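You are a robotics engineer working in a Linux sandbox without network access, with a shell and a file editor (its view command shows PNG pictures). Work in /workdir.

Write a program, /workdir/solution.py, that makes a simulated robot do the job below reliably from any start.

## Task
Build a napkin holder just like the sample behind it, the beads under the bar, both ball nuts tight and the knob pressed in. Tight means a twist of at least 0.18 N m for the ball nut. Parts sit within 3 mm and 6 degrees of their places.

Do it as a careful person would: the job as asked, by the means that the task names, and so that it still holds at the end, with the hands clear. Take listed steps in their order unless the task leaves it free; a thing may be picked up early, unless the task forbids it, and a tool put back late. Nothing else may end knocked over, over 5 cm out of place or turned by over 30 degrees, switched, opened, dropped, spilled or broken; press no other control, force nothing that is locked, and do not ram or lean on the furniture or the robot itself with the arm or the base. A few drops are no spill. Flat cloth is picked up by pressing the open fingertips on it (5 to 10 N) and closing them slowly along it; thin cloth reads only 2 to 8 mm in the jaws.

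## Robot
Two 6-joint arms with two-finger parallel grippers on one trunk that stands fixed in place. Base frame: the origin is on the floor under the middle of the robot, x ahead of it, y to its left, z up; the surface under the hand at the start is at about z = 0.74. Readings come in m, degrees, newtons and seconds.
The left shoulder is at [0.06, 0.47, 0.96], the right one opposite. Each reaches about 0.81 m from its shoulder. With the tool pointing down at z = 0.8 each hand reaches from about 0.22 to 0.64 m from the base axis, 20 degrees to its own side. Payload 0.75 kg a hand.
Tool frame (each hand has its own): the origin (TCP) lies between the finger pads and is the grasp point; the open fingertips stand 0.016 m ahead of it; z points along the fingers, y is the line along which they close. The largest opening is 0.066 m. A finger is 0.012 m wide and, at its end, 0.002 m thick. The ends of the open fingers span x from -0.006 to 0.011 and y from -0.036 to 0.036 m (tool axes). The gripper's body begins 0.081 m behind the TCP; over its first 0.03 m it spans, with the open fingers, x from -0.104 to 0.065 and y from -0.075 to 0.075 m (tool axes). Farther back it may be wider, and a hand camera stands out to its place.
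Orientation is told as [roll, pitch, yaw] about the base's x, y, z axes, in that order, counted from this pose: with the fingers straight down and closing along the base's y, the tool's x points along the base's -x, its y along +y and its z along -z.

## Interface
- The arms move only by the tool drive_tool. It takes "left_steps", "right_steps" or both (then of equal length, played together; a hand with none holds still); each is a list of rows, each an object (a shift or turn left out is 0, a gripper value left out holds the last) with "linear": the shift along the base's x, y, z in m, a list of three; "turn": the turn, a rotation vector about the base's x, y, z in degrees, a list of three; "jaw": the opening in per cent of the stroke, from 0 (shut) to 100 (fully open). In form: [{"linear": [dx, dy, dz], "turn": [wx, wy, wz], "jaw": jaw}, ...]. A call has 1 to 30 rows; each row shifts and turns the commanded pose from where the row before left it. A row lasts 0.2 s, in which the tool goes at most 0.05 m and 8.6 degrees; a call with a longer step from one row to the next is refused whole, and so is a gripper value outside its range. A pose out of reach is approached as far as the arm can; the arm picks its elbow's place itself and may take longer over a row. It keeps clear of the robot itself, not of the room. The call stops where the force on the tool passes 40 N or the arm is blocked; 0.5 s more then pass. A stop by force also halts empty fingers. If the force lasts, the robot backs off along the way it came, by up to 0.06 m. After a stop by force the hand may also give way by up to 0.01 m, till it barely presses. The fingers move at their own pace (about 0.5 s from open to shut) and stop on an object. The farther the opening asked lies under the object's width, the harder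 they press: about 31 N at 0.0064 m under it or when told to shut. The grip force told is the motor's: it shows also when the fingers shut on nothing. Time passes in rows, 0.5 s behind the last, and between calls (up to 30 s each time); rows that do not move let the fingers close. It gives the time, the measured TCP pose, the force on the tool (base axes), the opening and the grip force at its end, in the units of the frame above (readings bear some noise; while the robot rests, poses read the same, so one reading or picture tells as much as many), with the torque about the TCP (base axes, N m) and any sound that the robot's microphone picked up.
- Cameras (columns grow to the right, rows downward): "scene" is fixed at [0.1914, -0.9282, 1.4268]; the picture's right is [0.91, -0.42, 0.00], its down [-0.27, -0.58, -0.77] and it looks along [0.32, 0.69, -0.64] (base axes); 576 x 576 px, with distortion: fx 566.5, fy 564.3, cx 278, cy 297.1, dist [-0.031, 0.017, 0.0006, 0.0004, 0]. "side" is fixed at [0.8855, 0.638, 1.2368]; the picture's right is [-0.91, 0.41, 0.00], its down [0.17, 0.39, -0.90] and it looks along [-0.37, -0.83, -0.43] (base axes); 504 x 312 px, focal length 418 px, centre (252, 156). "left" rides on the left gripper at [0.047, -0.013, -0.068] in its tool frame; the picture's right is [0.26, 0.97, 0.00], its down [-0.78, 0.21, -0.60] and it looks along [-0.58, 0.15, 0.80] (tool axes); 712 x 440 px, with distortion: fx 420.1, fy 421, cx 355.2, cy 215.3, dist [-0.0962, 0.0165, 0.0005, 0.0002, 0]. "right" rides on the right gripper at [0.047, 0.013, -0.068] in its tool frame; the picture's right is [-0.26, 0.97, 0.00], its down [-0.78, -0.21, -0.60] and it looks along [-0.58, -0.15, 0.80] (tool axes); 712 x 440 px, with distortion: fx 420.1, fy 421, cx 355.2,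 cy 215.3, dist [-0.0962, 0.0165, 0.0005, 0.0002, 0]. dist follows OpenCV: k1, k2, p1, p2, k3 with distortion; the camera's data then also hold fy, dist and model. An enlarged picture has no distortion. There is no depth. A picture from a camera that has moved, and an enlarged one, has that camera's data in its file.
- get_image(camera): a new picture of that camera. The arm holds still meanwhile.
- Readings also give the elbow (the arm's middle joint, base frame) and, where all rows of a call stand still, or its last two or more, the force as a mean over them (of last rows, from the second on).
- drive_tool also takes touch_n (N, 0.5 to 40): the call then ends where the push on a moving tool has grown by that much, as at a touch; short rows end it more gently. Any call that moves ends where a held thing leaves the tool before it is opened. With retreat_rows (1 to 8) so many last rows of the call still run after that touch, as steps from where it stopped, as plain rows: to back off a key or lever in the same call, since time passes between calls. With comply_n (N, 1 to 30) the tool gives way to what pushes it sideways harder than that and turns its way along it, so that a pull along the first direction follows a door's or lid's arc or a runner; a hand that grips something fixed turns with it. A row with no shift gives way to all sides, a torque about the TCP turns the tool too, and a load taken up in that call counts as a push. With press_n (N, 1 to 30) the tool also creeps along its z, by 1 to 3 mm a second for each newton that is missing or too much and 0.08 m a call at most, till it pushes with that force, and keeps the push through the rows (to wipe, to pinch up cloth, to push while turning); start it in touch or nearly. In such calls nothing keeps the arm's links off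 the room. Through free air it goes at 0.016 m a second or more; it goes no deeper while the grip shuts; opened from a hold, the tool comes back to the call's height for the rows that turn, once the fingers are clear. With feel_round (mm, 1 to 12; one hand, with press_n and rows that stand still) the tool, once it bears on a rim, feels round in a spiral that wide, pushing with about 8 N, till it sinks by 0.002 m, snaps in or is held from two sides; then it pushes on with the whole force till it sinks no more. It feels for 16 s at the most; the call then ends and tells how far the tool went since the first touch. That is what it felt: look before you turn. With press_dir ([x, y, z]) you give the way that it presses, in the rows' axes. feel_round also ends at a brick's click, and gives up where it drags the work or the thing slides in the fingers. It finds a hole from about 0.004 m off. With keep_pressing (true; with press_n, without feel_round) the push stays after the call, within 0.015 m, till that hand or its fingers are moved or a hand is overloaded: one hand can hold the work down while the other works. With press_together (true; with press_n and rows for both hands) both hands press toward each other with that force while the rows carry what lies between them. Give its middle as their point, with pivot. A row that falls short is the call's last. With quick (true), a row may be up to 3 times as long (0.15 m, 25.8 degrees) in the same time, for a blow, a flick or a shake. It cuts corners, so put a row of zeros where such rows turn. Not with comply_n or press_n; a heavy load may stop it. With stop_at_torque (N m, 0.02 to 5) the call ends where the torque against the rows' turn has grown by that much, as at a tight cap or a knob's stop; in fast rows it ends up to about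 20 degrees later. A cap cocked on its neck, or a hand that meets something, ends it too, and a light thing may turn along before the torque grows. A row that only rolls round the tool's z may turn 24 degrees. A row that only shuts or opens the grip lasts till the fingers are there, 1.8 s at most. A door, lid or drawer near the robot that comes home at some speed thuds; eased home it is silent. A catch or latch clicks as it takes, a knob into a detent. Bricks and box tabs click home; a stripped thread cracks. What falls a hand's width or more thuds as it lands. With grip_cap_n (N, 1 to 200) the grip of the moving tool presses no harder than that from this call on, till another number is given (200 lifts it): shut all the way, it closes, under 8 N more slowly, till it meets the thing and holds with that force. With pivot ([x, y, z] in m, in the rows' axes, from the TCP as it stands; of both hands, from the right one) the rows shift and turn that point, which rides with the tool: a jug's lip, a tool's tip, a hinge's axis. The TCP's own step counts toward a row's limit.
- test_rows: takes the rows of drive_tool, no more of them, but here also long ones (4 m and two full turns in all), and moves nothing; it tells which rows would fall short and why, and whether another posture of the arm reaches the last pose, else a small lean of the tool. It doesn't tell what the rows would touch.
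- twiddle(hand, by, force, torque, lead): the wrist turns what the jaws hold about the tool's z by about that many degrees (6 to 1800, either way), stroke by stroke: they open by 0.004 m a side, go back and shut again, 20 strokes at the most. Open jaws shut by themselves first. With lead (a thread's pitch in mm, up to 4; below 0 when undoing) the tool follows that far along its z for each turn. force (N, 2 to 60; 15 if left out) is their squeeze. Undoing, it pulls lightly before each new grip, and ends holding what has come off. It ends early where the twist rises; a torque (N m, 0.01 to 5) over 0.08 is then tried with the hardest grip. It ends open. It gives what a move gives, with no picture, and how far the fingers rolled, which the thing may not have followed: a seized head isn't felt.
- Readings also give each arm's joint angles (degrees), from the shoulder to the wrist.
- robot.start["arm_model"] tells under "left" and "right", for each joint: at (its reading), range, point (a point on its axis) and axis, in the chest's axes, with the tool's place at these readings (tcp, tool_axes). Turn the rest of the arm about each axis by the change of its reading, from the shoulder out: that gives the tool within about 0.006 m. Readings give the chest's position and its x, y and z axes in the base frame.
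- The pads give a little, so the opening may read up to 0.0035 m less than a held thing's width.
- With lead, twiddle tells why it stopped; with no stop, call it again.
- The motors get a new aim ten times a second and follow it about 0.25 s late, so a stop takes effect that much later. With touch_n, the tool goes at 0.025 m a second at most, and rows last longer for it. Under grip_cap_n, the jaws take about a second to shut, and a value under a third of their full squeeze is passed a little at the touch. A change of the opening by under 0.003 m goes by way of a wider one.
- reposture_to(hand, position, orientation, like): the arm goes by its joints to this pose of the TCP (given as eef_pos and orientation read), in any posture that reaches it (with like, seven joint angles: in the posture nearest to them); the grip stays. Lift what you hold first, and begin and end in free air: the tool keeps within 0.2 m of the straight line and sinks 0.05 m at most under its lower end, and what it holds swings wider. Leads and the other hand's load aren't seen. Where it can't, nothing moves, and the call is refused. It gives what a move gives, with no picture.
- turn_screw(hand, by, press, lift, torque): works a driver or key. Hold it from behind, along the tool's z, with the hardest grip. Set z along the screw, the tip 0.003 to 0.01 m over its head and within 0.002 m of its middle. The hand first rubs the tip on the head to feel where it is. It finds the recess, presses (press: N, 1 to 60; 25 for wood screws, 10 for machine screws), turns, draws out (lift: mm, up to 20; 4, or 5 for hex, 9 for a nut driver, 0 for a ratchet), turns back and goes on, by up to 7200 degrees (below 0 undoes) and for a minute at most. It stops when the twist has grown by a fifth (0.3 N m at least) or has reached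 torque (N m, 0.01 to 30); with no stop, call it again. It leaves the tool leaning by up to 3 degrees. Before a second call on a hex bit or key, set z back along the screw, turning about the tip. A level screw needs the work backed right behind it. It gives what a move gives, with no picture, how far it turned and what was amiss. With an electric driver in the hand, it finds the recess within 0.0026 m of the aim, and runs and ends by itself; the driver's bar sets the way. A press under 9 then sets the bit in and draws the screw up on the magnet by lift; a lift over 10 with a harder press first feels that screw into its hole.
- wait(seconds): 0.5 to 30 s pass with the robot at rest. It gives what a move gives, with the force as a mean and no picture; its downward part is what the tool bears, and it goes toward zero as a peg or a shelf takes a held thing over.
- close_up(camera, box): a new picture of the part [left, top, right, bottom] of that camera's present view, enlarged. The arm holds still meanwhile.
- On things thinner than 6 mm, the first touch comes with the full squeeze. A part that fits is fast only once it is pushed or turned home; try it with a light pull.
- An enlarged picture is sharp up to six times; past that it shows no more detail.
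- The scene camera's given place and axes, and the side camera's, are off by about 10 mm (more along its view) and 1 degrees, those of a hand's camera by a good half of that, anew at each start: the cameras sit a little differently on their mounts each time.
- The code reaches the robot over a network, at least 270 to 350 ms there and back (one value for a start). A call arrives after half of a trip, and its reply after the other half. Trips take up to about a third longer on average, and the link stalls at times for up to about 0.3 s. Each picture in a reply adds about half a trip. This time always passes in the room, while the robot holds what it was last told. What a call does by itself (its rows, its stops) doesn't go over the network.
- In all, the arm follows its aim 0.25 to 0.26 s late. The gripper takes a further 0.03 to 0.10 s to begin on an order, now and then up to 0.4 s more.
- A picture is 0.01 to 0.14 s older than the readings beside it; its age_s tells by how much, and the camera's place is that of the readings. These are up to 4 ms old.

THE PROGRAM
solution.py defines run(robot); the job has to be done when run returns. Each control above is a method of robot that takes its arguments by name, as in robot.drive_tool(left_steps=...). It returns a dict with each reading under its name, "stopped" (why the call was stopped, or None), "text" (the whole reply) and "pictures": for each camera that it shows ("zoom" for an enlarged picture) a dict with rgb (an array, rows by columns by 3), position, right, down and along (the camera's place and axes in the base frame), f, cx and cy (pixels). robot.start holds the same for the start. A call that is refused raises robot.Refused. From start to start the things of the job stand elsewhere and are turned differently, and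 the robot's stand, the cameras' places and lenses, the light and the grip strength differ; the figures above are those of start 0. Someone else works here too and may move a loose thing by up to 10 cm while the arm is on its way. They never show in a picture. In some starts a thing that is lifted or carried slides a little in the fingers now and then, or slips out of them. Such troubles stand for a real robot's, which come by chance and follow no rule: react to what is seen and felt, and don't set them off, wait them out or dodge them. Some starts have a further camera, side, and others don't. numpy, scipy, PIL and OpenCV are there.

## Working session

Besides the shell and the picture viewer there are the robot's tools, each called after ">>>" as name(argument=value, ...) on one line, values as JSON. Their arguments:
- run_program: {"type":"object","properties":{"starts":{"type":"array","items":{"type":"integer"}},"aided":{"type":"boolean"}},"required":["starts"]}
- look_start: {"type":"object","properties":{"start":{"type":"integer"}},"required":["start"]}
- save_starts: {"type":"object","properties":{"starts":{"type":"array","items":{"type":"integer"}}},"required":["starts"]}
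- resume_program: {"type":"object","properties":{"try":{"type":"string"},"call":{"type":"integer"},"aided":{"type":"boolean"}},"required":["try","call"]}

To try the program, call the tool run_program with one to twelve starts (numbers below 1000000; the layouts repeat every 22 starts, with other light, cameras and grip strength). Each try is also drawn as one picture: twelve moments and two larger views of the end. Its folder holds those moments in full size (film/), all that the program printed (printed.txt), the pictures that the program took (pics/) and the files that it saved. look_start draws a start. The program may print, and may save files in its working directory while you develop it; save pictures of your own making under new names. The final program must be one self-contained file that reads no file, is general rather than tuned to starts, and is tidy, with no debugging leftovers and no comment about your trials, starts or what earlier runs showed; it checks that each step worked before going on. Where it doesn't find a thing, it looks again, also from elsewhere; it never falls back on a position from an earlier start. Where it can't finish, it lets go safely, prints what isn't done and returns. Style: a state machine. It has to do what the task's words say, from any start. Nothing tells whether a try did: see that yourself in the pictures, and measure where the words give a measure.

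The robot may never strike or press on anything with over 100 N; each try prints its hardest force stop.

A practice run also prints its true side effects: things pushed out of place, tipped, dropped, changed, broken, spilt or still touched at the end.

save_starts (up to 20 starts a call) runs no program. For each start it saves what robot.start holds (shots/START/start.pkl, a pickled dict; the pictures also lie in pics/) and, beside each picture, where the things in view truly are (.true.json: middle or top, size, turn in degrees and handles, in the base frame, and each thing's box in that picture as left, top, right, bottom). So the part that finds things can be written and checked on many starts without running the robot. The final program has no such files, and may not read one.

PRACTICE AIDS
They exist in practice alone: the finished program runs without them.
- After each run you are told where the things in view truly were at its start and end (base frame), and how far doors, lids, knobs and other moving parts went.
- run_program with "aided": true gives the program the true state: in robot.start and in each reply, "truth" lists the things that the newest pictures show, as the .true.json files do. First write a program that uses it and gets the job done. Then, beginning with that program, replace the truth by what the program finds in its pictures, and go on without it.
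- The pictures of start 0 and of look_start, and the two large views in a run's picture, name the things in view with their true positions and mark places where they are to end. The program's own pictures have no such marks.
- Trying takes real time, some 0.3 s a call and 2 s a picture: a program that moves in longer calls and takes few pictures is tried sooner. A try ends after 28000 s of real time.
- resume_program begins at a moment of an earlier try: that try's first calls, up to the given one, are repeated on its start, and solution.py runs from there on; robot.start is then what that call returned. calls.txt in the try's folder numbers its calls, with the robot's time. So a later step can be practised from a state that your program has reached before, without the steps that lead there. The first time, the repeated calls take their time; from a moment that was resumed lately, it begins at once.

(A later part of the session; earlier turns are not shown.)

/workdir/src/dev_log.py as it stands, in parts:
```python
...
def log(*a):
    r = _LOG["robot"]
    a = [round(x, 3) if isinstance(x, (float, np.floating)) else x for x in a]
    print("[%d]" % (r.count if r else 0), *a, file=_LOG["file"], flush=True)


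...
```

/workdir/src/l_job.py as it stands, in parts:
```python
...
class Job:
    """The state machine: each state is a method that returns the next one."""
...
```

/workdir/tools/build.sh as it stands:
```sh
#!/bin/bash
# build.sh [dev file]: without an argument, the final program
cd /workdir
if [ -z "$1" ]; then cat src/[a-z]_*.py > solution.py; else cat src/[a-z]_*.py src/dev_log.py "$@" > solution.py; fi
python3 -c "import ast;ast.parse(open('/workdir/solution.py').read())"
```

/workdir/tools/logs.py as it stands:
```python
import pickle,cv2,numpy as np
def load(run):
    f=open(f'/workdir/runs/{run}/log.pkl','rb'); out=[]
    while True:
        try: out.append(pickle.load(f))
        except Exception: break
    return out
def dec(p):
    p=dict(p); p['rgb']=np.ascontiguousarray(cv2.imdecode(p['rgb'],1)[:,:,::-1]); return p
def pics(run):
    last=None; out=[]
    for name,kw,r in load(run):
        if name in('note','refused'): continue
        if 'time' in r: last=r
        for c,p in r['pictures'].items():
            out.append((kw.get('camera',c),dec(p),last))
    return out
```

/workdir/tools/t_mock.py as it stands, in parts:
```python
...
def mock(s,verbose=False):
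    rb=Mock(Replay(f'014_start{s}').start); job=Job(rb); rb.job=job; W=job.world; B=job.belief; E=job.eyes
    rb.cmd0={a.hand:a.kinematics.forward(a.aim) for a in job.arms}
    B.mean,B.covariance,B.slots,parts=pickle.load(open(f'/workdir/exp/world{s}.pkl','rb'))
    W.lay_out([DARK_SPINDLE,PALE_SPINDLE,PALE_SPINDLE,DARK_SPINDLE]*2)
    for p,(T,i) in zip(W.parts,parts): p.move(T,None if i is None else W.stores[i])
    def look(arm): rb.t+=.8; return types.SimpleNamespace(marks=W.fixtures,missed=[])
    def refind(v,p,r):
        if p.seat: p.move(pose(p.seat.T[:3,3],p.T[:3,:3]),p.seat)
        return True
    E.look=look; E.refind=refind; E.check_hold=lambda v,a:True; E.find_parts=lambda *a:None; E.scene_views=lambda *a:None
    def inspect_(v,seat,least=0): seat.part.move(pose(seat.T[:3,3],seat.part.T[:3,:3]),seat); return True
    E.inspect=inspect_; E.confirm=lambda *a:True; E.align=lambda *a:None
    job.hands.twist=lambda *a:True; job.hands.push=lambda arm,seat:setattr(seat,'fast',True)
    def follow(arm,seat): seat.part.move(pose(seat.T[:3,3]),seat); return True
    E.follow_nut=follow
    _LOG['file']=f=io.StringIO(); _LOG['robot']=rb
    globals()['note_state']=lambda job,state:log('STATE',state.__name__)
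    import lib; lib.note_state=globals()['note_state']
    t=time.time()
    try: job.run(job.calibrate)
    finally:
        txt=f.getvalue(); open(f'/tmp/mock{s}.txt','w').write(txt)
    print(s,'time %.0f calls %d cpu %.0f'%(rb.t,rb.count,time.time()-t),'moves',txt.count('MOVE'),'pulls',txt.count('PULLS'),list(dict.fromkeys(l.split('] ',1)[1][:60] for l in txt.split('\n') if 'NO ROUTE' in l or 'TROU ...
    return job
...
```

```bash
cd /workdir; cat src/e_arm.py; cat src/dev_log.py; cat exp/empty.py
```

```text
# ---------------------------------------------------------------- arms

DEAD_BAND = vec(0.27, 0.65, 0.6, 0.1, 0.2, 0.3) * DEG       # how far a joint's command must lead before it follows
RUN_UP = vec(0.9, 1.9, 2.0, 0.5, 0.9, 1.6) * DEG           # a swing of the command that surely crosses that band
GIVE = vec(0, 0.13, 0.2, 0.7, 0.6, 0) * DEG                # how far a joint sags for each N m
EASY_LOW = vec(-100, -60, 32, -115, 15, -167) * DEG
EASY_HIGH = vec(100, 63, 150, 115, 118, 167) * DEG
STROKE = 0.066
BEAM = vec(0.183, 0.864)                                    # the front and the top of the beam that carries the shoulders
HAND_BALLS = mm((4, -41, -9, 13), (4, 41, -9, 13), (-41, 0, -149, 45), (28, 0, -115, 23))


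def clear_of_beam(T):
    """How far the hand is from the robot's beam, at a pose or a stack of them."""
    centres = T[..., ::2, :3] @ HAND_BALLS[:, :3].T + T[..., ::2, 3:]
    return (np.linalg.norm(np.maximum(centres - BEAM[:, None], 0), axis=-2) - HAND_BALLS[:, 3]).min(-1)


class Trouble(Exception):
    """Something is not as it should be; the job has to get its bearings again."""


class Arm:
    """One arm with its gripper and camera. Poses are true ones; joint angles are as the motors read them."""

    def __init__(self, robot, belief, hand):
        self.robot, self.belief, self.hand = robot, belief, hand
        start = robot.start
        self.kinematics = Kinematics(start["arm_model"][hand], start["chest position"])
        self.shoulder = self.kinematics.shoulder
        self.told_mount = inv(tool_reading(start, hand)) @ camera_pose(start["pictures"][hand])
        self.names = [hand + " offsets", hand + " stand", hand + " mount"]
        belief.reset(self.names[0], np.zeros(6), vec(1.2, 0.7, 0.7, 2.5, 2.5, 2.5) * DEG)
        belief.reset(self.names[1], np.zeros(6), np.r_[0.008, 0.005, 0.003, vec(0.4, 0.4, 0.01) * DEG])
        belief.reset(self.names[2], np.zeros(6), np.r_[0.005, 0.005, 0.007, vec(0.5, 0.5, 0.5) * DEG])
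        self.held = None
        self.idling = [0.06, 0.06]      # torques that the last joint has needed to turn freely, in N m
        self.read(start)
        self.aim = self.q - self.sag(self.q)
        self.planned = self.q
        self.axis = -UP      # the commanded direction of the fingers

    # what the readings mean

    def read(self, reply):
        told = self.kinematics.from_reading(reply[self.hand + "_joint angles"])
        self.q = self.agreed(told, tool_reading(reply, self.hand), 0.4)
        self.width = reply[self.hand + "_gripper_width"]
        self.squeeze = reply[self.hand + "_finger_force"]
        self.force = np.array(reply[self.hand + "_force"], float)
        self.moment = np.array(reply[self.hand + "_moment"], float)

    def agreed(self, q, told_pose, share):
        """Joint angles between q and those of a told pose of the tool."""
        J = self.kinematics.jacobian(q) * vec(1, 1, 1, 0.25, 0.25, 0.25)[:, None]
        miss = difference(told_pose, self.kinematics.forward(q)) * vec(1, 1, 1, 0.25, 0.25, 0.25)
        return q + share * np.linalg.solve(J.T @ J + 1e-4 * np.eye(6), J.T @ miss)

    def sag(self, q):
        T, points, axes = self.kinematics.chain(q)
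        torque = np.zeros(6)
        for centre, mass, last in (((points[1] + points[2]) / 2, 0.8, 2), ((points[2] + points[3]) / 2, 0.9, 3),
                                   (0.6 * points[3] + 0.4 * T[:3, 3], 0.9, 6)):
            arm = centre - points[:last]
            torque[:last] += 9.8 * mass * (arm[:, 0] * axes[:last, 1] - arm[:, 1] * axes[:last, 0])
        return GIVE * torque

    def stand(self, error):
        R = rot(error[3:])
        return pose(self.shoulder + error[:3] - R @ self.shoulder, R)

    def tool_at(self, q):
        return self.stand(self.belief[self.names[1]]) @ self.kinematics.forward(q + self.belief[self.names[0]])

    def camera_function(self, q):
        return lambda offsets, stand, mount: (self.stand(stand) @ self.kinematics.forward(q + offsets)
                                              @ nudged(self.told_mount, mount))

    @property
    def T(self):
        return self.tool_at(self.q)

    @property
    def mount(self):
        return nudged(self.told_mount, self.belief[self.names[2]])

    def solve(self, T):
        """The joint readings that put the tool at T, a pose or a stack of them."""
        return self.kinematics.inverse(inv(self.stand(self.belief[self.names[1]])) @ T) - self.belief[self.names[0]]

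    def joints_for(self, T, slack=0.0):
        """The joint readings for a pose, or None if it is out of easy reach."""
        q = self.solve(T)
        return q if (q > EASY_LOW - slack).all() and (q < EASY_HIGH + slack).all() and clear_of_beam(T) > 0.003 else None

    def strain(self, T, slack=0.0):
        """How awkward each pose of a stack is; infinite where it is out of easy reach by more than the slack."""
        q = self.solve(T)
        room = np.nan_to_num(np.minimum(q - EASY_LOW, EASY_HIGH - q), nan=-1.0)
        room = np.concatenate([room, 15 * (clear_of_beam(T)[..., None] - 0.012)], -1)
        cost = (np.maximum(1 - room / (18 * DEG), 0) ** 2).sum(-1) + np.nan_to_num(0.2 * q[..., 3] ** 2 + 0.03 * q[..., 5] ** 2)
        return np.where((room > -slack).all(-1), cost + 5 * (room < 0).any(-1), np.inf)

    def outlook(self, T, points):
        """For each pose of a stack, the share of the points that the camera has in view over the fingers."""
        cameras = T @ self.mount
        seen = (points - cameras[:, None, :3, 3]) @ cameras[:, :3, :3]
        x, y = (seen[..., i] / np.maximum(seen[..., 2], 1e-3) for i in (0, 1))
        return ((np.abs(x) < 0.8) & (y > -0.5) & (y < -0.2)).mean(1)

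    # motion

    def play(self, rows, jaw=None, rest=0, **options):
        """Drive these rows, then stand still for rest rows; a held part that is gone is struck from the world."""
        rows = rows + [{} for _ in range(rest if rows else max(rest, 1))]
        if jaw is not None:
            rows[0] = {**rows[0], "jaw": float(np.clip(jaw / STROKE * 100, 0, 100))}
        for first in range(0, len(rows), 30):
            reply = self.robot.drive_tool(**{self.hand + "_steps": rows[first:first + 30]}, **options)
            self.read(reply)
            if "out of reach" in reply["text"]:
                reply = {**reply, "stopped": reply["stopped"] or f"the {self.hand} hand cannot get there"}
            log_reply(self, reply)  #dbg
            if reply["stopped"]:
                self.lose_aim()
                break
        part = self.held
        if part and self.width < 0.002:
            part.lose()
            raise Trouble(f"the {part.kind.name} slipped out of the fingers")
        return reply

    def send(self, steps, jaw=None, rest=0, **options):
        """Nudge the commanded pose by these steps, a row or more for each."""
        rows, command = [], self.kinematics.forward(self.aim)
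        for step in steps:
            pieces = math.ceil(max(norm(step[:3]) / 0.049, norm(step[3:]) / (8.5 * DEG), 1e-6))
            rows += [{"linear": (step[:3] / pieces).tolist(), "turn": (step[3:] / pieces / DEG).tolist()}] * pieces
            command, self.axis = nudged(command, step), rot(step[3:]) @ self.axis
        aim = self.kinematics.inverse(command)
        self.aim = self.aim if np.isnan(aim).any() else aim
        return self.play(rows, jaw, rest, **options)

    def lose_aim(self):
        """After the robot has changed its command by itself, tell it from how hard the tool is pushed."""
        self.planned = self.q
        self.aim = self.q - self.sag(self.q) - GIVE * 1.4 * (self.kinematics.jacobian(self.q)[:3].T @ self.force)
        self.axis = self.kinematics.forward(self.aim)[:3, 2]

    def roll(self, angle, rate, **options):
        """Turn the last joint alone by the angle, at most by rate in each row."""
        count = max(math.ceil(abs(angle) / rate), 1)
        self.aim, self.planned = (q + vec(0, 0, 0, 0, 0, angle) for q in (self.aim, self.planned))
        return self.play([{"turn": (self.axis * angle / count / DEG).tolist()}] * count, **options)

    def bear(self, force, **options):
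        """Move the command so that the tool, if it is blocked, presses down the harder by that force, and not sideways."""
        change = GIVE * (self.kinematics.jacobian(self.q)[:3].T @ (-UP * force))
        commands = [self.kinematics.forward(self.aim + change * share) for share in np.linspace(0, 1, 2 + int(abs(force) / 8))]
        return self.send([difference(b, a) for a, b in zip(commands, commands[1:])], **options)

    def relax(self, depth):
        """Have the command lead by the arm's sag alone, so that the tool will creep no farther than that depth."""
        goal = shifted(self.kinematics.forward(self.q - self.sag(self.q)), -UP * depth)
        self.planned = self.q
        return self.send([difference(goal, self.kinematics.forward(self.aim))])

    def drive(self, path, jaw=None, rest=0, run_up=None, **options):
        """Follow a joint path through free air, the command leading by the joints' sag and friction.

        With run_up, each joint comes to its last angle from the side that those signs give."""
        q = self.planned
        lag = np.clip(self.aim - q + self.sag(q), -DEAD_BAND, DEAD_BAND)
        aims = [self.aim]
        for target in path:
            lag = np.clip(lag + 12 * np.where(np.abs(target - q) > 0.02 * DEG, target - q, 0), -DEAD_BAND, DEAD_BAND)
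            q = target
            aims.append(q - self.sag(q) + lag)
        if run_up is not None:
            lag = run_up * DEAD_BAND
            aims[-1:] = [q - self.sag(q) + lag - run_up * RUN_UP * share for share in (1, 1, 0.6, 0.25, 0)]
        commands = [self.kinematics.forward(aim) for aim in aims]
        reply = self.send([difference(b, a) for a, b in zip(commands, commands[1:])], jaw, rest, **options)
        if reply["stopped"]:
            raise Trouble(reply["stopped"])
        self.planned, self.aim = self.q, self.q - self.sag(self.q) + lag

    def slide(self, shifts, jaw=None, rest=0, turn=np.zeros(3), **options):
        """Shift the command, a row for each shift; the first row also makes the turn."""
        true = self.kinematics.jacobian(self.q + self.belief[self.names[0]])
        told = self.kinematics.jacobian(self.q)
        rates = rot(self.belief[self.names[1]][3:]) @ (true @ np.linalg.inv(told))[:3, :3]
        steps = [np.r_[np.linalg.solve(rates, shift), 0, 0, 0] for shift in shifts]
        steps[0][3:] = turn
        planned = self.kinematics.inverse(nudged(self.kinematics.forward(self.planned), sum(steps)))
        self.planned = self.planned if np.isnan(planned).any() else planned
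        return self.send(steps, jaw, rest, **options)

    def straight(self, start, end, step=0.02):
        """The joint path of a straight move, or None where it leaves the arm's reach."""
        d = difference(end, start)
        n = math.ceil(max(norm(d[:3]) / step, norm(d[3:]) / (7 * DEG), 1e-6))
        path = [self.joints_for(nudged(start, d * (i + 1) / n), 4 * DEG) for i in range(n)]
        return None if any(q is None for q in path) else path

    def swing(self, start, end, step=0.04):
        """The joint path of a move by the joints, eased at its end."""
        samples = [self.kinematics.forward(start + (end - start) * s) for s in np.linspace(0, 1, 7)]
        rates = np.array([difference(a, b) for a, b in zip(samples, samples[1:])]) * 6
        n = math.ceil(max(np.linalg.norm(rates[:, :3], axis=1).max() / step,
                          np.linalg.norm(rates[:, 3:], axis=1).max() / (7.6 * DEG), np.abs(end - start).max() / (12 * DEG), 1e-6))
        shares = np.r_[np.arange(1, n) / n, 1 - 0.3 / n, 1] if n > 1 else [1.0]
        return [start + (end - start) * s for s in shares]

    def sides(self, q, direction):
        """The way in which each joint turns as the tool goes on in that direction."""
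        rates = np.linalg.solve(self.kinematics.jacobian(q), np.r_[direction, 0, 0, 0])
        return np.where(rates > -0.3, 1.0, -1.0)

    def settle(self, T, point, within, span=0.0):
        """Bring a point of the tool so near over where the pose T has it, ready to go down; span weighs the tool's turn.

        The joints stick and slip, so the tool comes in afresh, always from the same side, until it happens to stop right."""
        place = apply(T, point)
        side = unit(np.cross(UP, place - self.shoulder))
        for attempt in range(8):
            miss, turn = place - apply(self.T, point), difference(T, self.T)[3:]
            if norm(np.r_[miss[:2], 0.15 * miss[2], span * turn * vec(0.3, 0.3, 1)]) < within * (1 + 0.08 * attempt):
                break
            share, turn = (1.0, 0.75, 0.55)[min(attempt, 2)], turn * (norm(turn) > 0.3 * DEG)
            miss = place - apply(nudged(self.T, np.r_[0, 0, 0, turn]), point)
            shifts = [0.018 * UP, miss * share - 0.007 * side, np.zeros(3), 0.007 * side - 0.006 * UP] + [-0.004 * UP] * 3
            stop = self.slide(shifts, rest=1, turn=turn * share)["stopped"]
            if stop or self.force[2] > 14:
                raise Trouble(stop or f"the {self.hand} hand ran into something")
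            self.planned = self.q
        log("  settle", attempt, miss * 1e3, difference(T, self.T)[3:] / DEG)  #dbg


# ---------------------------------------------------------------- development recorder
import pickle as _pickle, time as _time, traceback as _traceback, os as _os


RESUME = None


class Recorder:
    def __init__(self, robot):
        self._robot = robot
        self._file = open("log.pkl", "wb")
        self.Refused = robot.Refused
        self.start = robot.start
        self.now = robot.start
        if RESUME:
            self.start = _pickle.load(open("/workdir/runs/%s/log.pkl" % RESUME[0], "rb"))[2]
            for p in self.start["pictures"].values():
                p["rgb"] = cv2.imdecode(p["rgb"], 1)[:, :, ::-1].copy()
        self.count = 0
        self._dump("start", {}, self.start)
        if RESUME:
            self.count = RESUME[1]

    def _dump(self, name, kw, reply):
        r = dict(reply)
        r["pictures"] = {c: {**p, "rgb": cv2.imencode(".png", p["rgb"][:, :, ::-1], [cv2.IMWRITE_PNG_COMPRESSION, 1])[1]}
                         for c, p in reply.get("pictures", {}).items()}
        _pickle.dump((name, kw, r), self._file)
        self._file.flush()

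    def note(self, tag, data):
        _pickle.dump(("note", tag, data), self._file)

    def __getattr__(self, name):
        def call(**kw):
            try:
                reply = getattr(self._robot, name)(**kw)
            except self.Refused as e:
                _pickle.dump(("refused", (name, kw), str(e)), self._file)
                raise
            self.count += 1
            _LOG["t"] = reply.get("time", _LOG.get("t", 0))
            self._dump(name, kw, reply)
            _LOG["reply"] = reply
            return reply
        return call


U6 = np.array([1e3, 1e3, 1e3, 1 / DEG, 1 / DEG, 1 / DEG])
np.set_printoptions(linewidth=200, suppress=True, precision=2)
_LOG = {"file": None, "robot": None}


def log(*a):
    r = _LOG["robot"]
    a = [round(x, 3) if isinstance(x, (float, np.floating)) else x for x in a]
    print("[%d]" % (r.count if r else 0), *a, file=_LOG["file"], flush=True)


def note_view(eyes, arm, view):
    if _LOG["robot"]:
        _LOG["robot"].note("view", (arm.hand, view.T, arm.T, arm.width, [(f.name, f.T) for f in eyes.world.fixtures],
                                    [(p.kind.name, p.T) for p in eyes.world.parts if p.local is not None]))


def note_part(part):
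    if _LOG["robot"] and part.local is not None:
        _LOG["robot"].note("part", (part.kind.name, part.T))


def record(robot):
    _LOG["file"] = open("out.txt", "w")
    _LOG["robot"] = Recorder(robot)
    return _LOG["robot"]


def log_reply(arm, reply):
    extra = {k: v for k, v in reply.items() if k not in ("text", "pictures", "truth", "stopped", "time", "stops so far") and not k.startswith(("left", "right", "chest"))}
    if reply["stopped"] or extra:
        log("  !", arm.hand, reply["stopped"], extra, arm.force, "w %.1f" % (arm.width * 1e3))


def note_state(job, state):
    log("STATE", state.__name__, "t=%.0f cpu=%.0f" % (_LOG.get("t", 0), _time.process_time()))
    w = job.world
    if not w.parts:
        return
    every = w.stores + _LOG.setdefault("seats", w.seats)
    def grasp(p):
        return p.grasp and next((i for i, g in enumerate(p.kind.grasps) if g is p.grasp), None)
    snap = dict(state=state.__name__, belief=(job.belief.mean, job.belief.covariance, job.belief.slots), outline=w.outline,
                scene=job.eyes.told_scene,
                arms=[{k: v for k, v in vars(a).items() if k in ("aim", "planned", "axis", "q", "width", "told_mount", "kinematics_state")} | {"kin": vars(a.kinematics)} for a in job.arms],
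                parts=[(p.local, every.index(p.seat) if p.seat else None, job.arms.index(p.arm) if p.arm else None, grasp(p)) for p in w.parts],
                done=[s.done for s in every], seat=every.index(job.seat) if job.seat else None, arm=job.arms.index(job.arm) if job.arm else None)
    _pickle.dump(snap, open("snap_%04d_%s.pkl" % (_LOG["robot"].count, state.__name__), "wb"))


def load_state(job, path):
    snap = _pickle.load(open(path, "rb"))
    w = job.world
    job.belief.mean, job.belief.covariance, job.belief.slots = snap["belief"]
    w.lay_out([DARK_SPINDLE, PALE_SPINDLE, PALE_SPINDLE, DARK_SPINDLE] * 2)
    w.outline = snap["outline"]
    every = w.stores + _LOG.setdefault("seats", w.seats)
    for a, d in zip(job.arms, snap["arms"]):
        vars(a.kinematics).update(d.pop("kin"))
        vars(a).update(d)
    for p, (local, seat, arm, g) in zip(w.parts, snap["parts"]):
        p.local, p.seat, p.arm = local, None if seat is None else every[seat], None if arm is None else job.arms[arm]
        p.grasp = None if g is None else p.kind.grasps[g]
        if p.seat:
            p.seat.part = p
        if p.arm:
            p.arm.held = p
    for s, d in zip(every, snap["done"]):
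        s.done = d
    job.seat = None if snap["seat"] is None else every[snap["seat"]]
    job.arm = None if snap["arm"] is None else job.arms[snap["arm"]]
    return getattr(job, snap["state"])


def start_number():
    return int(_os.getcwd().split("start")[-1].split("_")[0])


def dev_start(job):
    if RESUME:
        return load_state(job, "/workdir/runs/%s/snap_%04d_%s.pkl" % RESUME)
    return job.survey


def truth(*names):
    t = _LOG["reply"].get("truth") or []
    t = t.get("things", []) if isinstance(t, dict) else t
    return [{k: v for k, v in x.items() if k not in ("size", "box", "foot_top_z")} for x in t if any(n in x["name"] for n in names)]


def said(reply):
    return [l for l in reply["text"].split("\n") if not l.startswith(("left_", "right_", "chest", "time")) and "joints allow" not in l]


def dev_offset(part):
    return np.zeros(3)
```

```bash
cd /workdir/tools; sed -i 's/job.hands.twist=lambda \*a:True; /job.hands.stroke=lambda *a:True; job.hands.wrench=lambda *a:.25; /' t_mock.py; cat lib.py | head -30; time python3 t_mock.py 21 2>&1 >/dev/null | tail -20
```

```text
import sys,time,os
sys.path.insert(0,'/workdir/tools')
from logs import *; from mont import mont
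for _f in sorted(os.listdir('/workdir/src')):
    if _f[1]=='_' and _f.endswith('.py'): exec(compile(open('/workdir/src/'+_f).read(),_f,'exec'))
exec(open('/workdir/src/dev_log.py').read())
U6=np.array([1e3,1e3,1e3,1/DEG,1/DEG,1/DEG])
def draw(view,members,T,others=(),im=None,col=(0,255,0),sc=2,gamma=0.6):
    if im is None:
        im=cv2.resize(view.rgb[:,:,::-1],None,fx=sc,fy=sc,interpolation=cv2.INTER_CUBIC); im=np.ascontiguousarray((255*(im/255.)**gamma).astype(np.uint8))
    P,N,s,o=contour(view,members,T,others,3.0)
    if len(P):
        for p in view.project(apply(T,P)): cv2.circle(im,tuple(np.round(((p+.5)*sc-.5)*16).astype(int).tolist()),int(10*max(1,sc/2)),col,-1,cv2.LINE_AA,4)
    return im
def reading(r,h): return pose(r[h+'_eef_pos'],Rotation.from_euler('xyz',r[h+'_orientation'],degrees=True).as_matrix()@TOOL_DOWN)
from scipy.spatial import cKDTree
def dense(view,members,T):
    eye=apply(inv(T),view.T[:3,3]); Ps=[];Ns=[]
    for sh,M in members:
        P,N,_=sh.outline(apply(inv(M),eye)); Ps.append(apply(M,P)); Ns.append(N@M[:3,:3].T)
    P=np.vstack(Ps); N=unit(((np.vstack(Ns)@T[:3,:3].T)@view.T[:3,:3])[:,:2])
    return view.project(apply(T,P)),N
def fit_params(make,G,keys,data,iters=4,reach=3,eps=5e-5,verbose=True):
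    """data: list of [view,T,cov,others,extra]; make(G,extra)->members"""
    G=dict(G)
    for it in range(iters):
        A=np.eye(len(keys))/0.003**2; b=np.zeros(len(keys)); sup=[]
        cache={}
        for d in data:
            view,T,cov,others,ex=d
21 time 796 calls 325 cpu 8 moves 20 pulls 0 []
real	0m8.722s
user	0m7.702s
sys	0m0.768s
```

```bash
cd /workdir; cat src/i_eyes.py
```

```text
# ---------------------------------------------------------------- looking

WORK = vec(0.17, -0.78, TABLE_Z), vec(0.85, 0.5, TRAY_Z)     # where the arms can get at things
SURE, LIKELY = 0.8, 0.5                                      # the worth of a fit beyond doubt, and of one worth a closer look


class Eyes:
    """Takes the pictures and keeps the belief and the world in step with them."""

    def __init__(self, robot, belief, world):
        self.robot, self.belief, self.world = robot, belief, world
        self.told_scene = camera_pose(robot.start["pictures"]["scene"])
        belief.reset("scene", np.zeros(6), np.r_[0.01, 0.01, 0.015, vec(1, 1, 1) * DEG])
        self.refuted = []

    def scene_camera(self, error):
        return nudged(self.told_scene, error)

    def scene_views(self, corners=None):
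        """The scene camera's picture, followed by enlargements that cover the table between two corners."""
        views = [View(self.robot.get_image(camera="scene")["pictures"]["scene"])]
        self.align(views)
        if corners is not None:
            x, y = np.meshgrid(*(np.arange(corners[0][i], corners[1][i], 0.02) for i in (0, 1)))
            for box in tiles(views[0], views[0].project(np.c_[x.ravel(), y.ravel(), np.full(x.size, TRAY_Z)])):
                views.append(self.enlarged(box))
        return views

    def enlarged(self, box):
        view = View(self.robot.close_up(camera="scene", box=box)["pictures"]["zoom"])
        view.T = self.scene_camera(self.belief["scene"]) @ inv(self.told_scene) @ view.T
        return view

    def scene_close_up(self, point):
        """An enlargement of the scene camera's picture about a point."""
        view = self.scene_views()[0]
        middle = np.clip(view.project(point)[0], 80, (view.width - 80, view.height - 80))
        return self.enlarged([int(edge) for edge in (*(middle - 80), *(middle + 80))])

    def align(self, views):
        """Give the scene camera's views the pose that it is now believed to have."""
        change = self.scene_camera(self.belief["scene"]) @ inv(views[0].T)
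        for view in views:
            view.T = change @ view.T

    def sighting(self, fixture, assumed, camera, names):
        """The pose at which the fixture appears to a camera that is assumed to stand at a given pose."""
        return (lambda *values: assumed @ inv(camera(*values[:-1])) @ level_pose(values[-1], fixture.level)), names + [fixture.name]

    def find_fixture(self, fixture, views, camera, names, corners=WORK):
        """Search the views for a fixture, whatever was known of its place; tells whether it was found."""
        taken = [other for other in self.world.fixtures if other is not fixture and other.found]
        fit = spot_fixture(views, fixture, self.world.dressed(fixture), corners, taken)
        if fit:
            self.belief.reset(fixture.name, vec(*fit.T[:2, 3], yaw_of(fit.T)), vec(0.05, 0.05, 0.2))
            seen, noise = fit.measurement()
            self.belief.update(*self.sighting(fixture, views[0].T, camera, names), seen, noise + spread(0.0005, 0.1))
        return fit is not None

    def confirm(self, fixture, views):
        """Tells whether the scene camera's views show a fixture where it is believed to stand."""
        function, names = self.sighting(fixture, views[0].T, self.scene_camera, ["scene"])
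        flat = overhead(views, *around(fixture.T[:3, 3], 0.23), 0.0015)
        fit = locate(flat, self.world.dressed(fixture), fixture.T, spread((0.004, 0.004, 0.003), (0.5, 0.5, 1.5)),
                     self.world.screens(flat, fixture.T, 0.2, fixture, *(part for part in self.world.parts if part.seat)))
        log("confirm", fixture.name, "%.2f/%d" % (fit.support, fit.count), difference(fit.T, fixture.T) * U6)  #dbg
        if fit.support < 0.55:
            return False
        self.belief.loosen(fixture.name, vec(0.001, 0.001, 0.5 * DEG))
        seen, noise = fit.measurement()
        return self.belief.update(function, names, seen, noise + spread(0.001, 0.2), 60) < 60

    def base_drawn(self, T, rod):
        """The base has been drawn to about T by a rod, and may have turned about that more or less than foreseen."""
        self.belief.reset("base", vec(*T[:2, 3], yaw_of(T)), vec(0.003, 0.003, 0.01))
        swivel = np.r_[np.cross(UP, -T[:3, :3] @ RODS[rod])[:2], 1] * 6 * DEG
        self.belief.covariance[np.ix_(*[self.belief.slots["base"]] * 2)] += np.outer(swivel, swivel)

    def hand_view(self, arm, picture=None):
        picture = picture or self.robot.get_image(camera=arm.hand)["pictures"][arm.hand]
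        arm.q = arm.agreed(arm.q, camera_pose(picture) @ inv(arm.told_mount), 0.5)
        view = View(picture)
        view.T = arm.mount
        view.blind = cv2.dilate(view.covered(finger_solids(arm.width), SAME).astype(np.uint8), np.ones((7, 7), np.uint8)) > 0
        view.T = arm.T @ arm.mount
        return view

    def learn_mount(self, arm, picture=None):
        """Tell from the outline of the fingers how the camera sits on the hand; tells whether they were made out."""
        view = View(picture or self.robot.get_image(camera=arm.hand)["pictures"][arm.hand])
        assumed = view.T = arm.mount
        fit = locate(view, [(finger_edges(arm.width), SAME)], SAME, spread(0.007, 0.6, assumed[:3, 3], SAME))
        log("mount", arm.hand, fit.support, fit.count)  #dbg
        if fit.support > 0.5:
            seen, noise = fit.measurement()
            self.belief.update(lambda error: assumed @ inv(nudged(arm.told_mount, error)), arm.names[2:], seen,
                               noise + spread(0.0004, 0.25))
        return fit.support > 0.5

    def outline_shown(self, view, fixture, T):
        """How many points of a fixture's outline the view would show if its camera stood at T."""
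        view = copy.copy(view)
        view.T = T
        members, screens = self.world.landmarks(view, fixture)
        return len(contour(view, members, fixture.T, screens)[0])

    def look(self, arm):
        """Take a picture with the hand's camera and learn from the fixtures in it; view.marks lists those made out."""
        view = self.hand_view(arm)
        camera = arm.camera_function(arm.q)
        report = []  #dbg
        for fixture in self.world.fixtures[:3]:
            self.belief.loosen(fixture.name, fixture.loose)
            function, names = self.sighting(fixture, view.T, camera, arm.names)
            T, doubt = self.belief.predict(function, names)
            if self.outline_shown(view, fixture, view.T) < 70:
                continue
            members, screens = self.world.landmarks(view, fixture)
            floor = spread(0.0002, 0.04, view.T[:3, 3], T)
            doubt = doubt * 2 + floor * 4
            fit = locate(view, members, T, doubt, screens, np.trace(doubt[:3, :3]) > 0.003 ** 2)
            if fit.support < 0.7:
                shifted_fit = locate(view, members, T, doubt + spread((0.012, 0.012, 1e-4), (0.01, 0.01, 5)), screens)
                if shifted_fit.support > max(fit.support + 0.12, 0.65) and shifted_fit.count > 100:
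                    fit = shifted_fit
                    self.belief.loosen(fixture.name, vec(0.02, 0.02, 0.15))
                    report.append("shifted")  #dbg
            seen, noise = fit.measurement()
            surprise = -1  #dbg
            if fit.support > 0.55:
                surprise = self.belief.update(function, names, seen, noise + floor, 30)
                if surprise > 30 and fit.support > 0.7:
                    self.belief.loosen(fixture.name, vec(0.005, 0.005, 0.05))
                    surprise = self.belief.update(function, names, seen, noise + floor, 60)
                    report.append("loosened")  #dbg
                if surprise < 60:
                    view.marks.append(fixture)
                view.T = arm.T @ arm.mount
            report.append("%s %.2f/%d/%.0f" % (fixture.name, fit.support, fit.count, surprise))  #dbg
        log("look", arm.hand, *report)  #dbg
        note_view(self, arm, view)  #dbg
        return view

    def check_hold(self, view, arm):
        """Measure how the held part sits in the fingers; tells whether it could be made out."""
        part = arm.held
        pad = apply(arm.T, TIP - mm(0, 0, 3))
        fits, fit = [], None
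        for shift, turn, enough in ((0.001, 2.0, 0.8), (0.004, 9.0, 0.7), (0.012, 9.0, 0)):
            axes = np.kron(np.eye(2), arm.T[:3, :3])
            turns_by = 0.02 if part.kind is NUT else vec(0.35, 1, 0.35) * turn
            doubt = carried(axes @ spread((shift, 0.0004, shift), turns_by) @ axes.T, pad, part.T[:3, 3])
            fits.append(locate(view, part.members, part.T, doubt, (), shift > 0.002))
            fit = fits[-1] if fit is None or fits[-1].support > fit.support + 0.08 else fit
            if fit.support > enough:
                break
        log("hold", part.kind.name, [(round(f.support, 2), f.count) for f in fits], difference(inv(arm.T) @ fit.T, part.local) * U6)  #dbg
        if fit.support > 0.5:
            part.move(fit.T, arm=arm)
        note_part(part)  #dbg
        return fit.support > 0.5

    def inspect(self, view, seat, least=LIKELY):
        """Measure how high the part stands in a seat; tells whether it is there."""
        part = seat.part
        T = pose(seat.T[:3, 3] + UP * (part.T - seat.T)[2, 3], part.T[:3, :3])
        tilt = 2.5 if part.kind.length > 0.06 else 1.0
        doubt = spread((0.0005, 0.0005, 0.003), (tilt, tilt, 0.7), T[:3, 3] - UP * part.kind.depth, T)
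        fit = match_part(view, self.world, part, T, doubt)
        log("inspect", part.kind.name, "%.2f %.2f/%d" % (fit.worth, fit.support, fit.count), difference(fit.T, pose(seat.T[:3, 3], T[:3, :3])) * U6)  #dbg
        if fit.worth > least:
            part.move(fit.T, seat)
        note_part(part)  #dbg
        return fit.worth > least

    def follow_nut(self, arm, seat):
        """Find the nut that the hand works on, which also tells where its rod has got to; tells whether it is there."""
        view, nut = self.hand_view(arm), seat.part
        fit = locate(view, nut.members, nut.T, spread((0.004, 0.004, 0.003), 0.1))
        log("nut", "%.2f/%d" % (fit.support, fit.count), (fit.T - seat.T)[:3, 3] * 1e3, "in hand", apply(inv(arm.T), fit.T[:3, 3]) * 1e3)  #dbg
        note_view(self, arm, view)  #dbg
        if fit.support > 0.62:
            self.base_drawn(shifted(seat.fixture.T, (fit.T - seat.T)[:3, 3]), int(seat.local[0, 3] > 0))
            nut.move(fit.T, seat)
        note_part(nut)  #dbg
        return fit.support > 0.62

    def search(self, view, part, zone):
        """The best fit of a loose part in an overhead view, among all the ways in which it can lie."""
        kind, best = part.kind, None
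        for rests in (kind.rests[:1], kind.rests[1:]):
            if rests and (best is None or best.worth < SURE):
                best = max(spot_part(view, self.world, part, rests, 4, zone) + [best] * bool(best), key=lambda fit: fit.worth, default=None)
        return best

    def refind(self, view, part, reach):
        """Find a part in a hand's picture, within reach of where it was thought to be; tells whether it is there."""
        T, world = part.T, self.world
        fit = match_part(view, world, part, T, spread((0.002, 0.002, 0.0005), (0.7, 0.7, 1) if part.seat else (1.5, 1.5, 2)))
        log("refind", part.kind.name, "%.2f %.2f/%d" % (fit.worth, fit.support, fit.count), difference(fit.T, T) * U6)  #dbg
        seated = part.seat is not None and fit.worth > LIKELY
        if not seated and (fit.worth < SURE or part.kind.length > 0.1):
            flat = overhead([view], *around(T[:3, 3], reach + part.kind.length / 2 + 0.01), 0.001)
            rough = self.search(flat, part, lambda points: np.linalg.norm((points - T[:3, 3])[:, :2], axis=1) < reach)
            if rough:
                turned = pose(UP * nearest_rest(part.kind, rough.T)[0][2, 3], rough.T[:3, :3])
                other = identify(view, world, Relief(world.things(part)), part, view.project(rough.T[:3, 3]), turned)
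                log("  other", "%.2f %.2f %.2f/%d" % (rough.worth, other.worth, other.support, other.count), difference(other.T, T) * U6)  #dbg
                fit = other if other.worth > fit.worth + 0.02 else fit
        found = fit.worth > LIKELY and fit.count > 30
        if found:
            part.move(fit.T, part.seat if seated else None)
        note_part(part)  #dbg
        return found

    def doubted(self, kind, points):
        """Whether a part of this kind has been looked for in vain at each of the points."""
        return np.any([np.linalg.norm((points - place)[..., :2], axis=-1) < 0.015 for other, place in self.refuted if other is kind], 0)

    def find_parts(self, views, parts, margin, corners=WORK):
        """Make sure of these parts, and look for the missing ones in the rack and up to margin outside the fixtures' outline."""
        world = self.world
        flat = overhead(views, *corners, 0.001)
        for part in [part for part in parts if part.local is not None and steep(flat, part.T[:3, 3])]:
            if match_part(flat, world, part, part.T, spread((0.003, 0.003, 0.001), (0.7, 0.7, 2))).worth < 0.8 * LIKELY:
                log("gone", part.kind.name, part.T[:3, 3])  #dbg
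                part.lose()
        self.find_stored(flat, parts)
        absent = set()
        for part in sorted(parts, key=lambda part: -part.kind.length):
            if part.local is None and part.kind not in absent:
                fit = self.search(flat, part, lambda points: (world.beyond(points) < margin) & steep(flat, points)
                                  & ~self.doubted(part.kind, points))
                log("search", part.kind.name, fit and (round(float(fit.worth), 2), fit.T[:3, 3] * 1e3, fit.T[2, :3]))  #dbg
                if fit and fit.worth > (SURE if part.kind is RAIL else 0.72 if part.kind.tint in (PALE, DARK) else LIKELY):
                    part.move(fit.T)
                else:
                    absent.add(part.kind)

    def find_seated(self, view, parts, seats):
        """Look for missing parts in these seats."""
        for seat, part in itertools.product(seats, parts):
            if not seat.part and part.local is None and part.kind is seat.kind:
                part.move(seat.T, seat)
                if not self.inspect(view, seat, 0.62):
                    part.move(None)

    def find_stored(self, view, parts):
        """Look for missing parts in the rack; a spindle's wood is judged against the rack's own colour."""
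        ground = view.project(apply(self.world.rack.T, BASE_AREA))
        ground = ground[view.shows(ground)]
        for seat in self.world.stores:
            kinds = SPINDLES if seat.kind in SPINDLES else [seat.kind]
            missing = [part for part in parts if part.local is None and part.kind in kinds]
            if missing and not seat.part and len(ground) > 50 and steep(view, seat.T[:3, 3]):
                fit = match_part(view, self.world, missing[0], seat.T, spread(0.001, 0.5), False)
                v, u = np.nonzero(within(view, fit.pixels))
                if fit.support > 0.62 and fit.count > 20 and len(u):
                    pale = paleness(view, np.c_[u, v]) - paleness(view, ground) > 0.95
                    kind = min(kinds, key=lambda kind: (bool(self.doubted(kind, seat.T[:3, 3])), (kind.tint is PALE) != pale))
                    log("stored", kind.name, "%.2f %.2f" % (fit.support, paleness(view, np.c_[u, v]) - paleness(view, ground)))  #dbg
                    for part in [part for part in missing if part.kind is kind][:1]:
                        part.move(seat.T, seat)

    def sample_woods(self, view):
        """How pale each of the sample's spindles looks beside the others; not a number for those that are hidden."""
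        sample, woods = self.world.sample, []
        fit = locate(view, sample.members, sample.T, spread((0.005, 0.005, 0.002), (0.3, 0.3, 1)))
        eye = apply(inv(fit.T), view.T[:3, 3])
        for shape, M in sample.members:
            if any(shape is kind.shape for kind in SPINDLES):
                points = M[:3, 3] + np.outer(np.linspace(-27, 27, 28) * MM, UP) + 0.007 * unit((eye - M[:3, 3]) * vec(1, 1, 0))
                hidden = np.any([other.hides(apply(inv(N), eye), apply(inv(N), points), 0.002)
                                 for other, N in sample.members if N is not M], 0)
                pixels = view.project(apply(fit.T, points))
                pixels = pixels[view.shows(pixels) & ~hidden]
                woods.append(paleness(view, pixels) if len(pixels) > 5 and fit.support > 0.6 else math.nan)
        woods = np.array(woods)
        log("sample", "%.2f/%d" % (fit.support, fit.count), difference(fit.T, sample.T) * U6, woods)  #dbg
        return woods - (np.nanmin(woods) + np.nanmax(woods)) / 2 if np.isfinite(woods).sum() > 3 else woods * math.nan
```

```bash
cd /workdir; cat > exp/short.py <<'EOF'


def _stop(self):
    log("MISSING", [p.kind.name for p in self.world.missing])
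    return None
Job.choose = _stop
EOF
tools/build.sh exp/short.py
```

```text
(no output)
```

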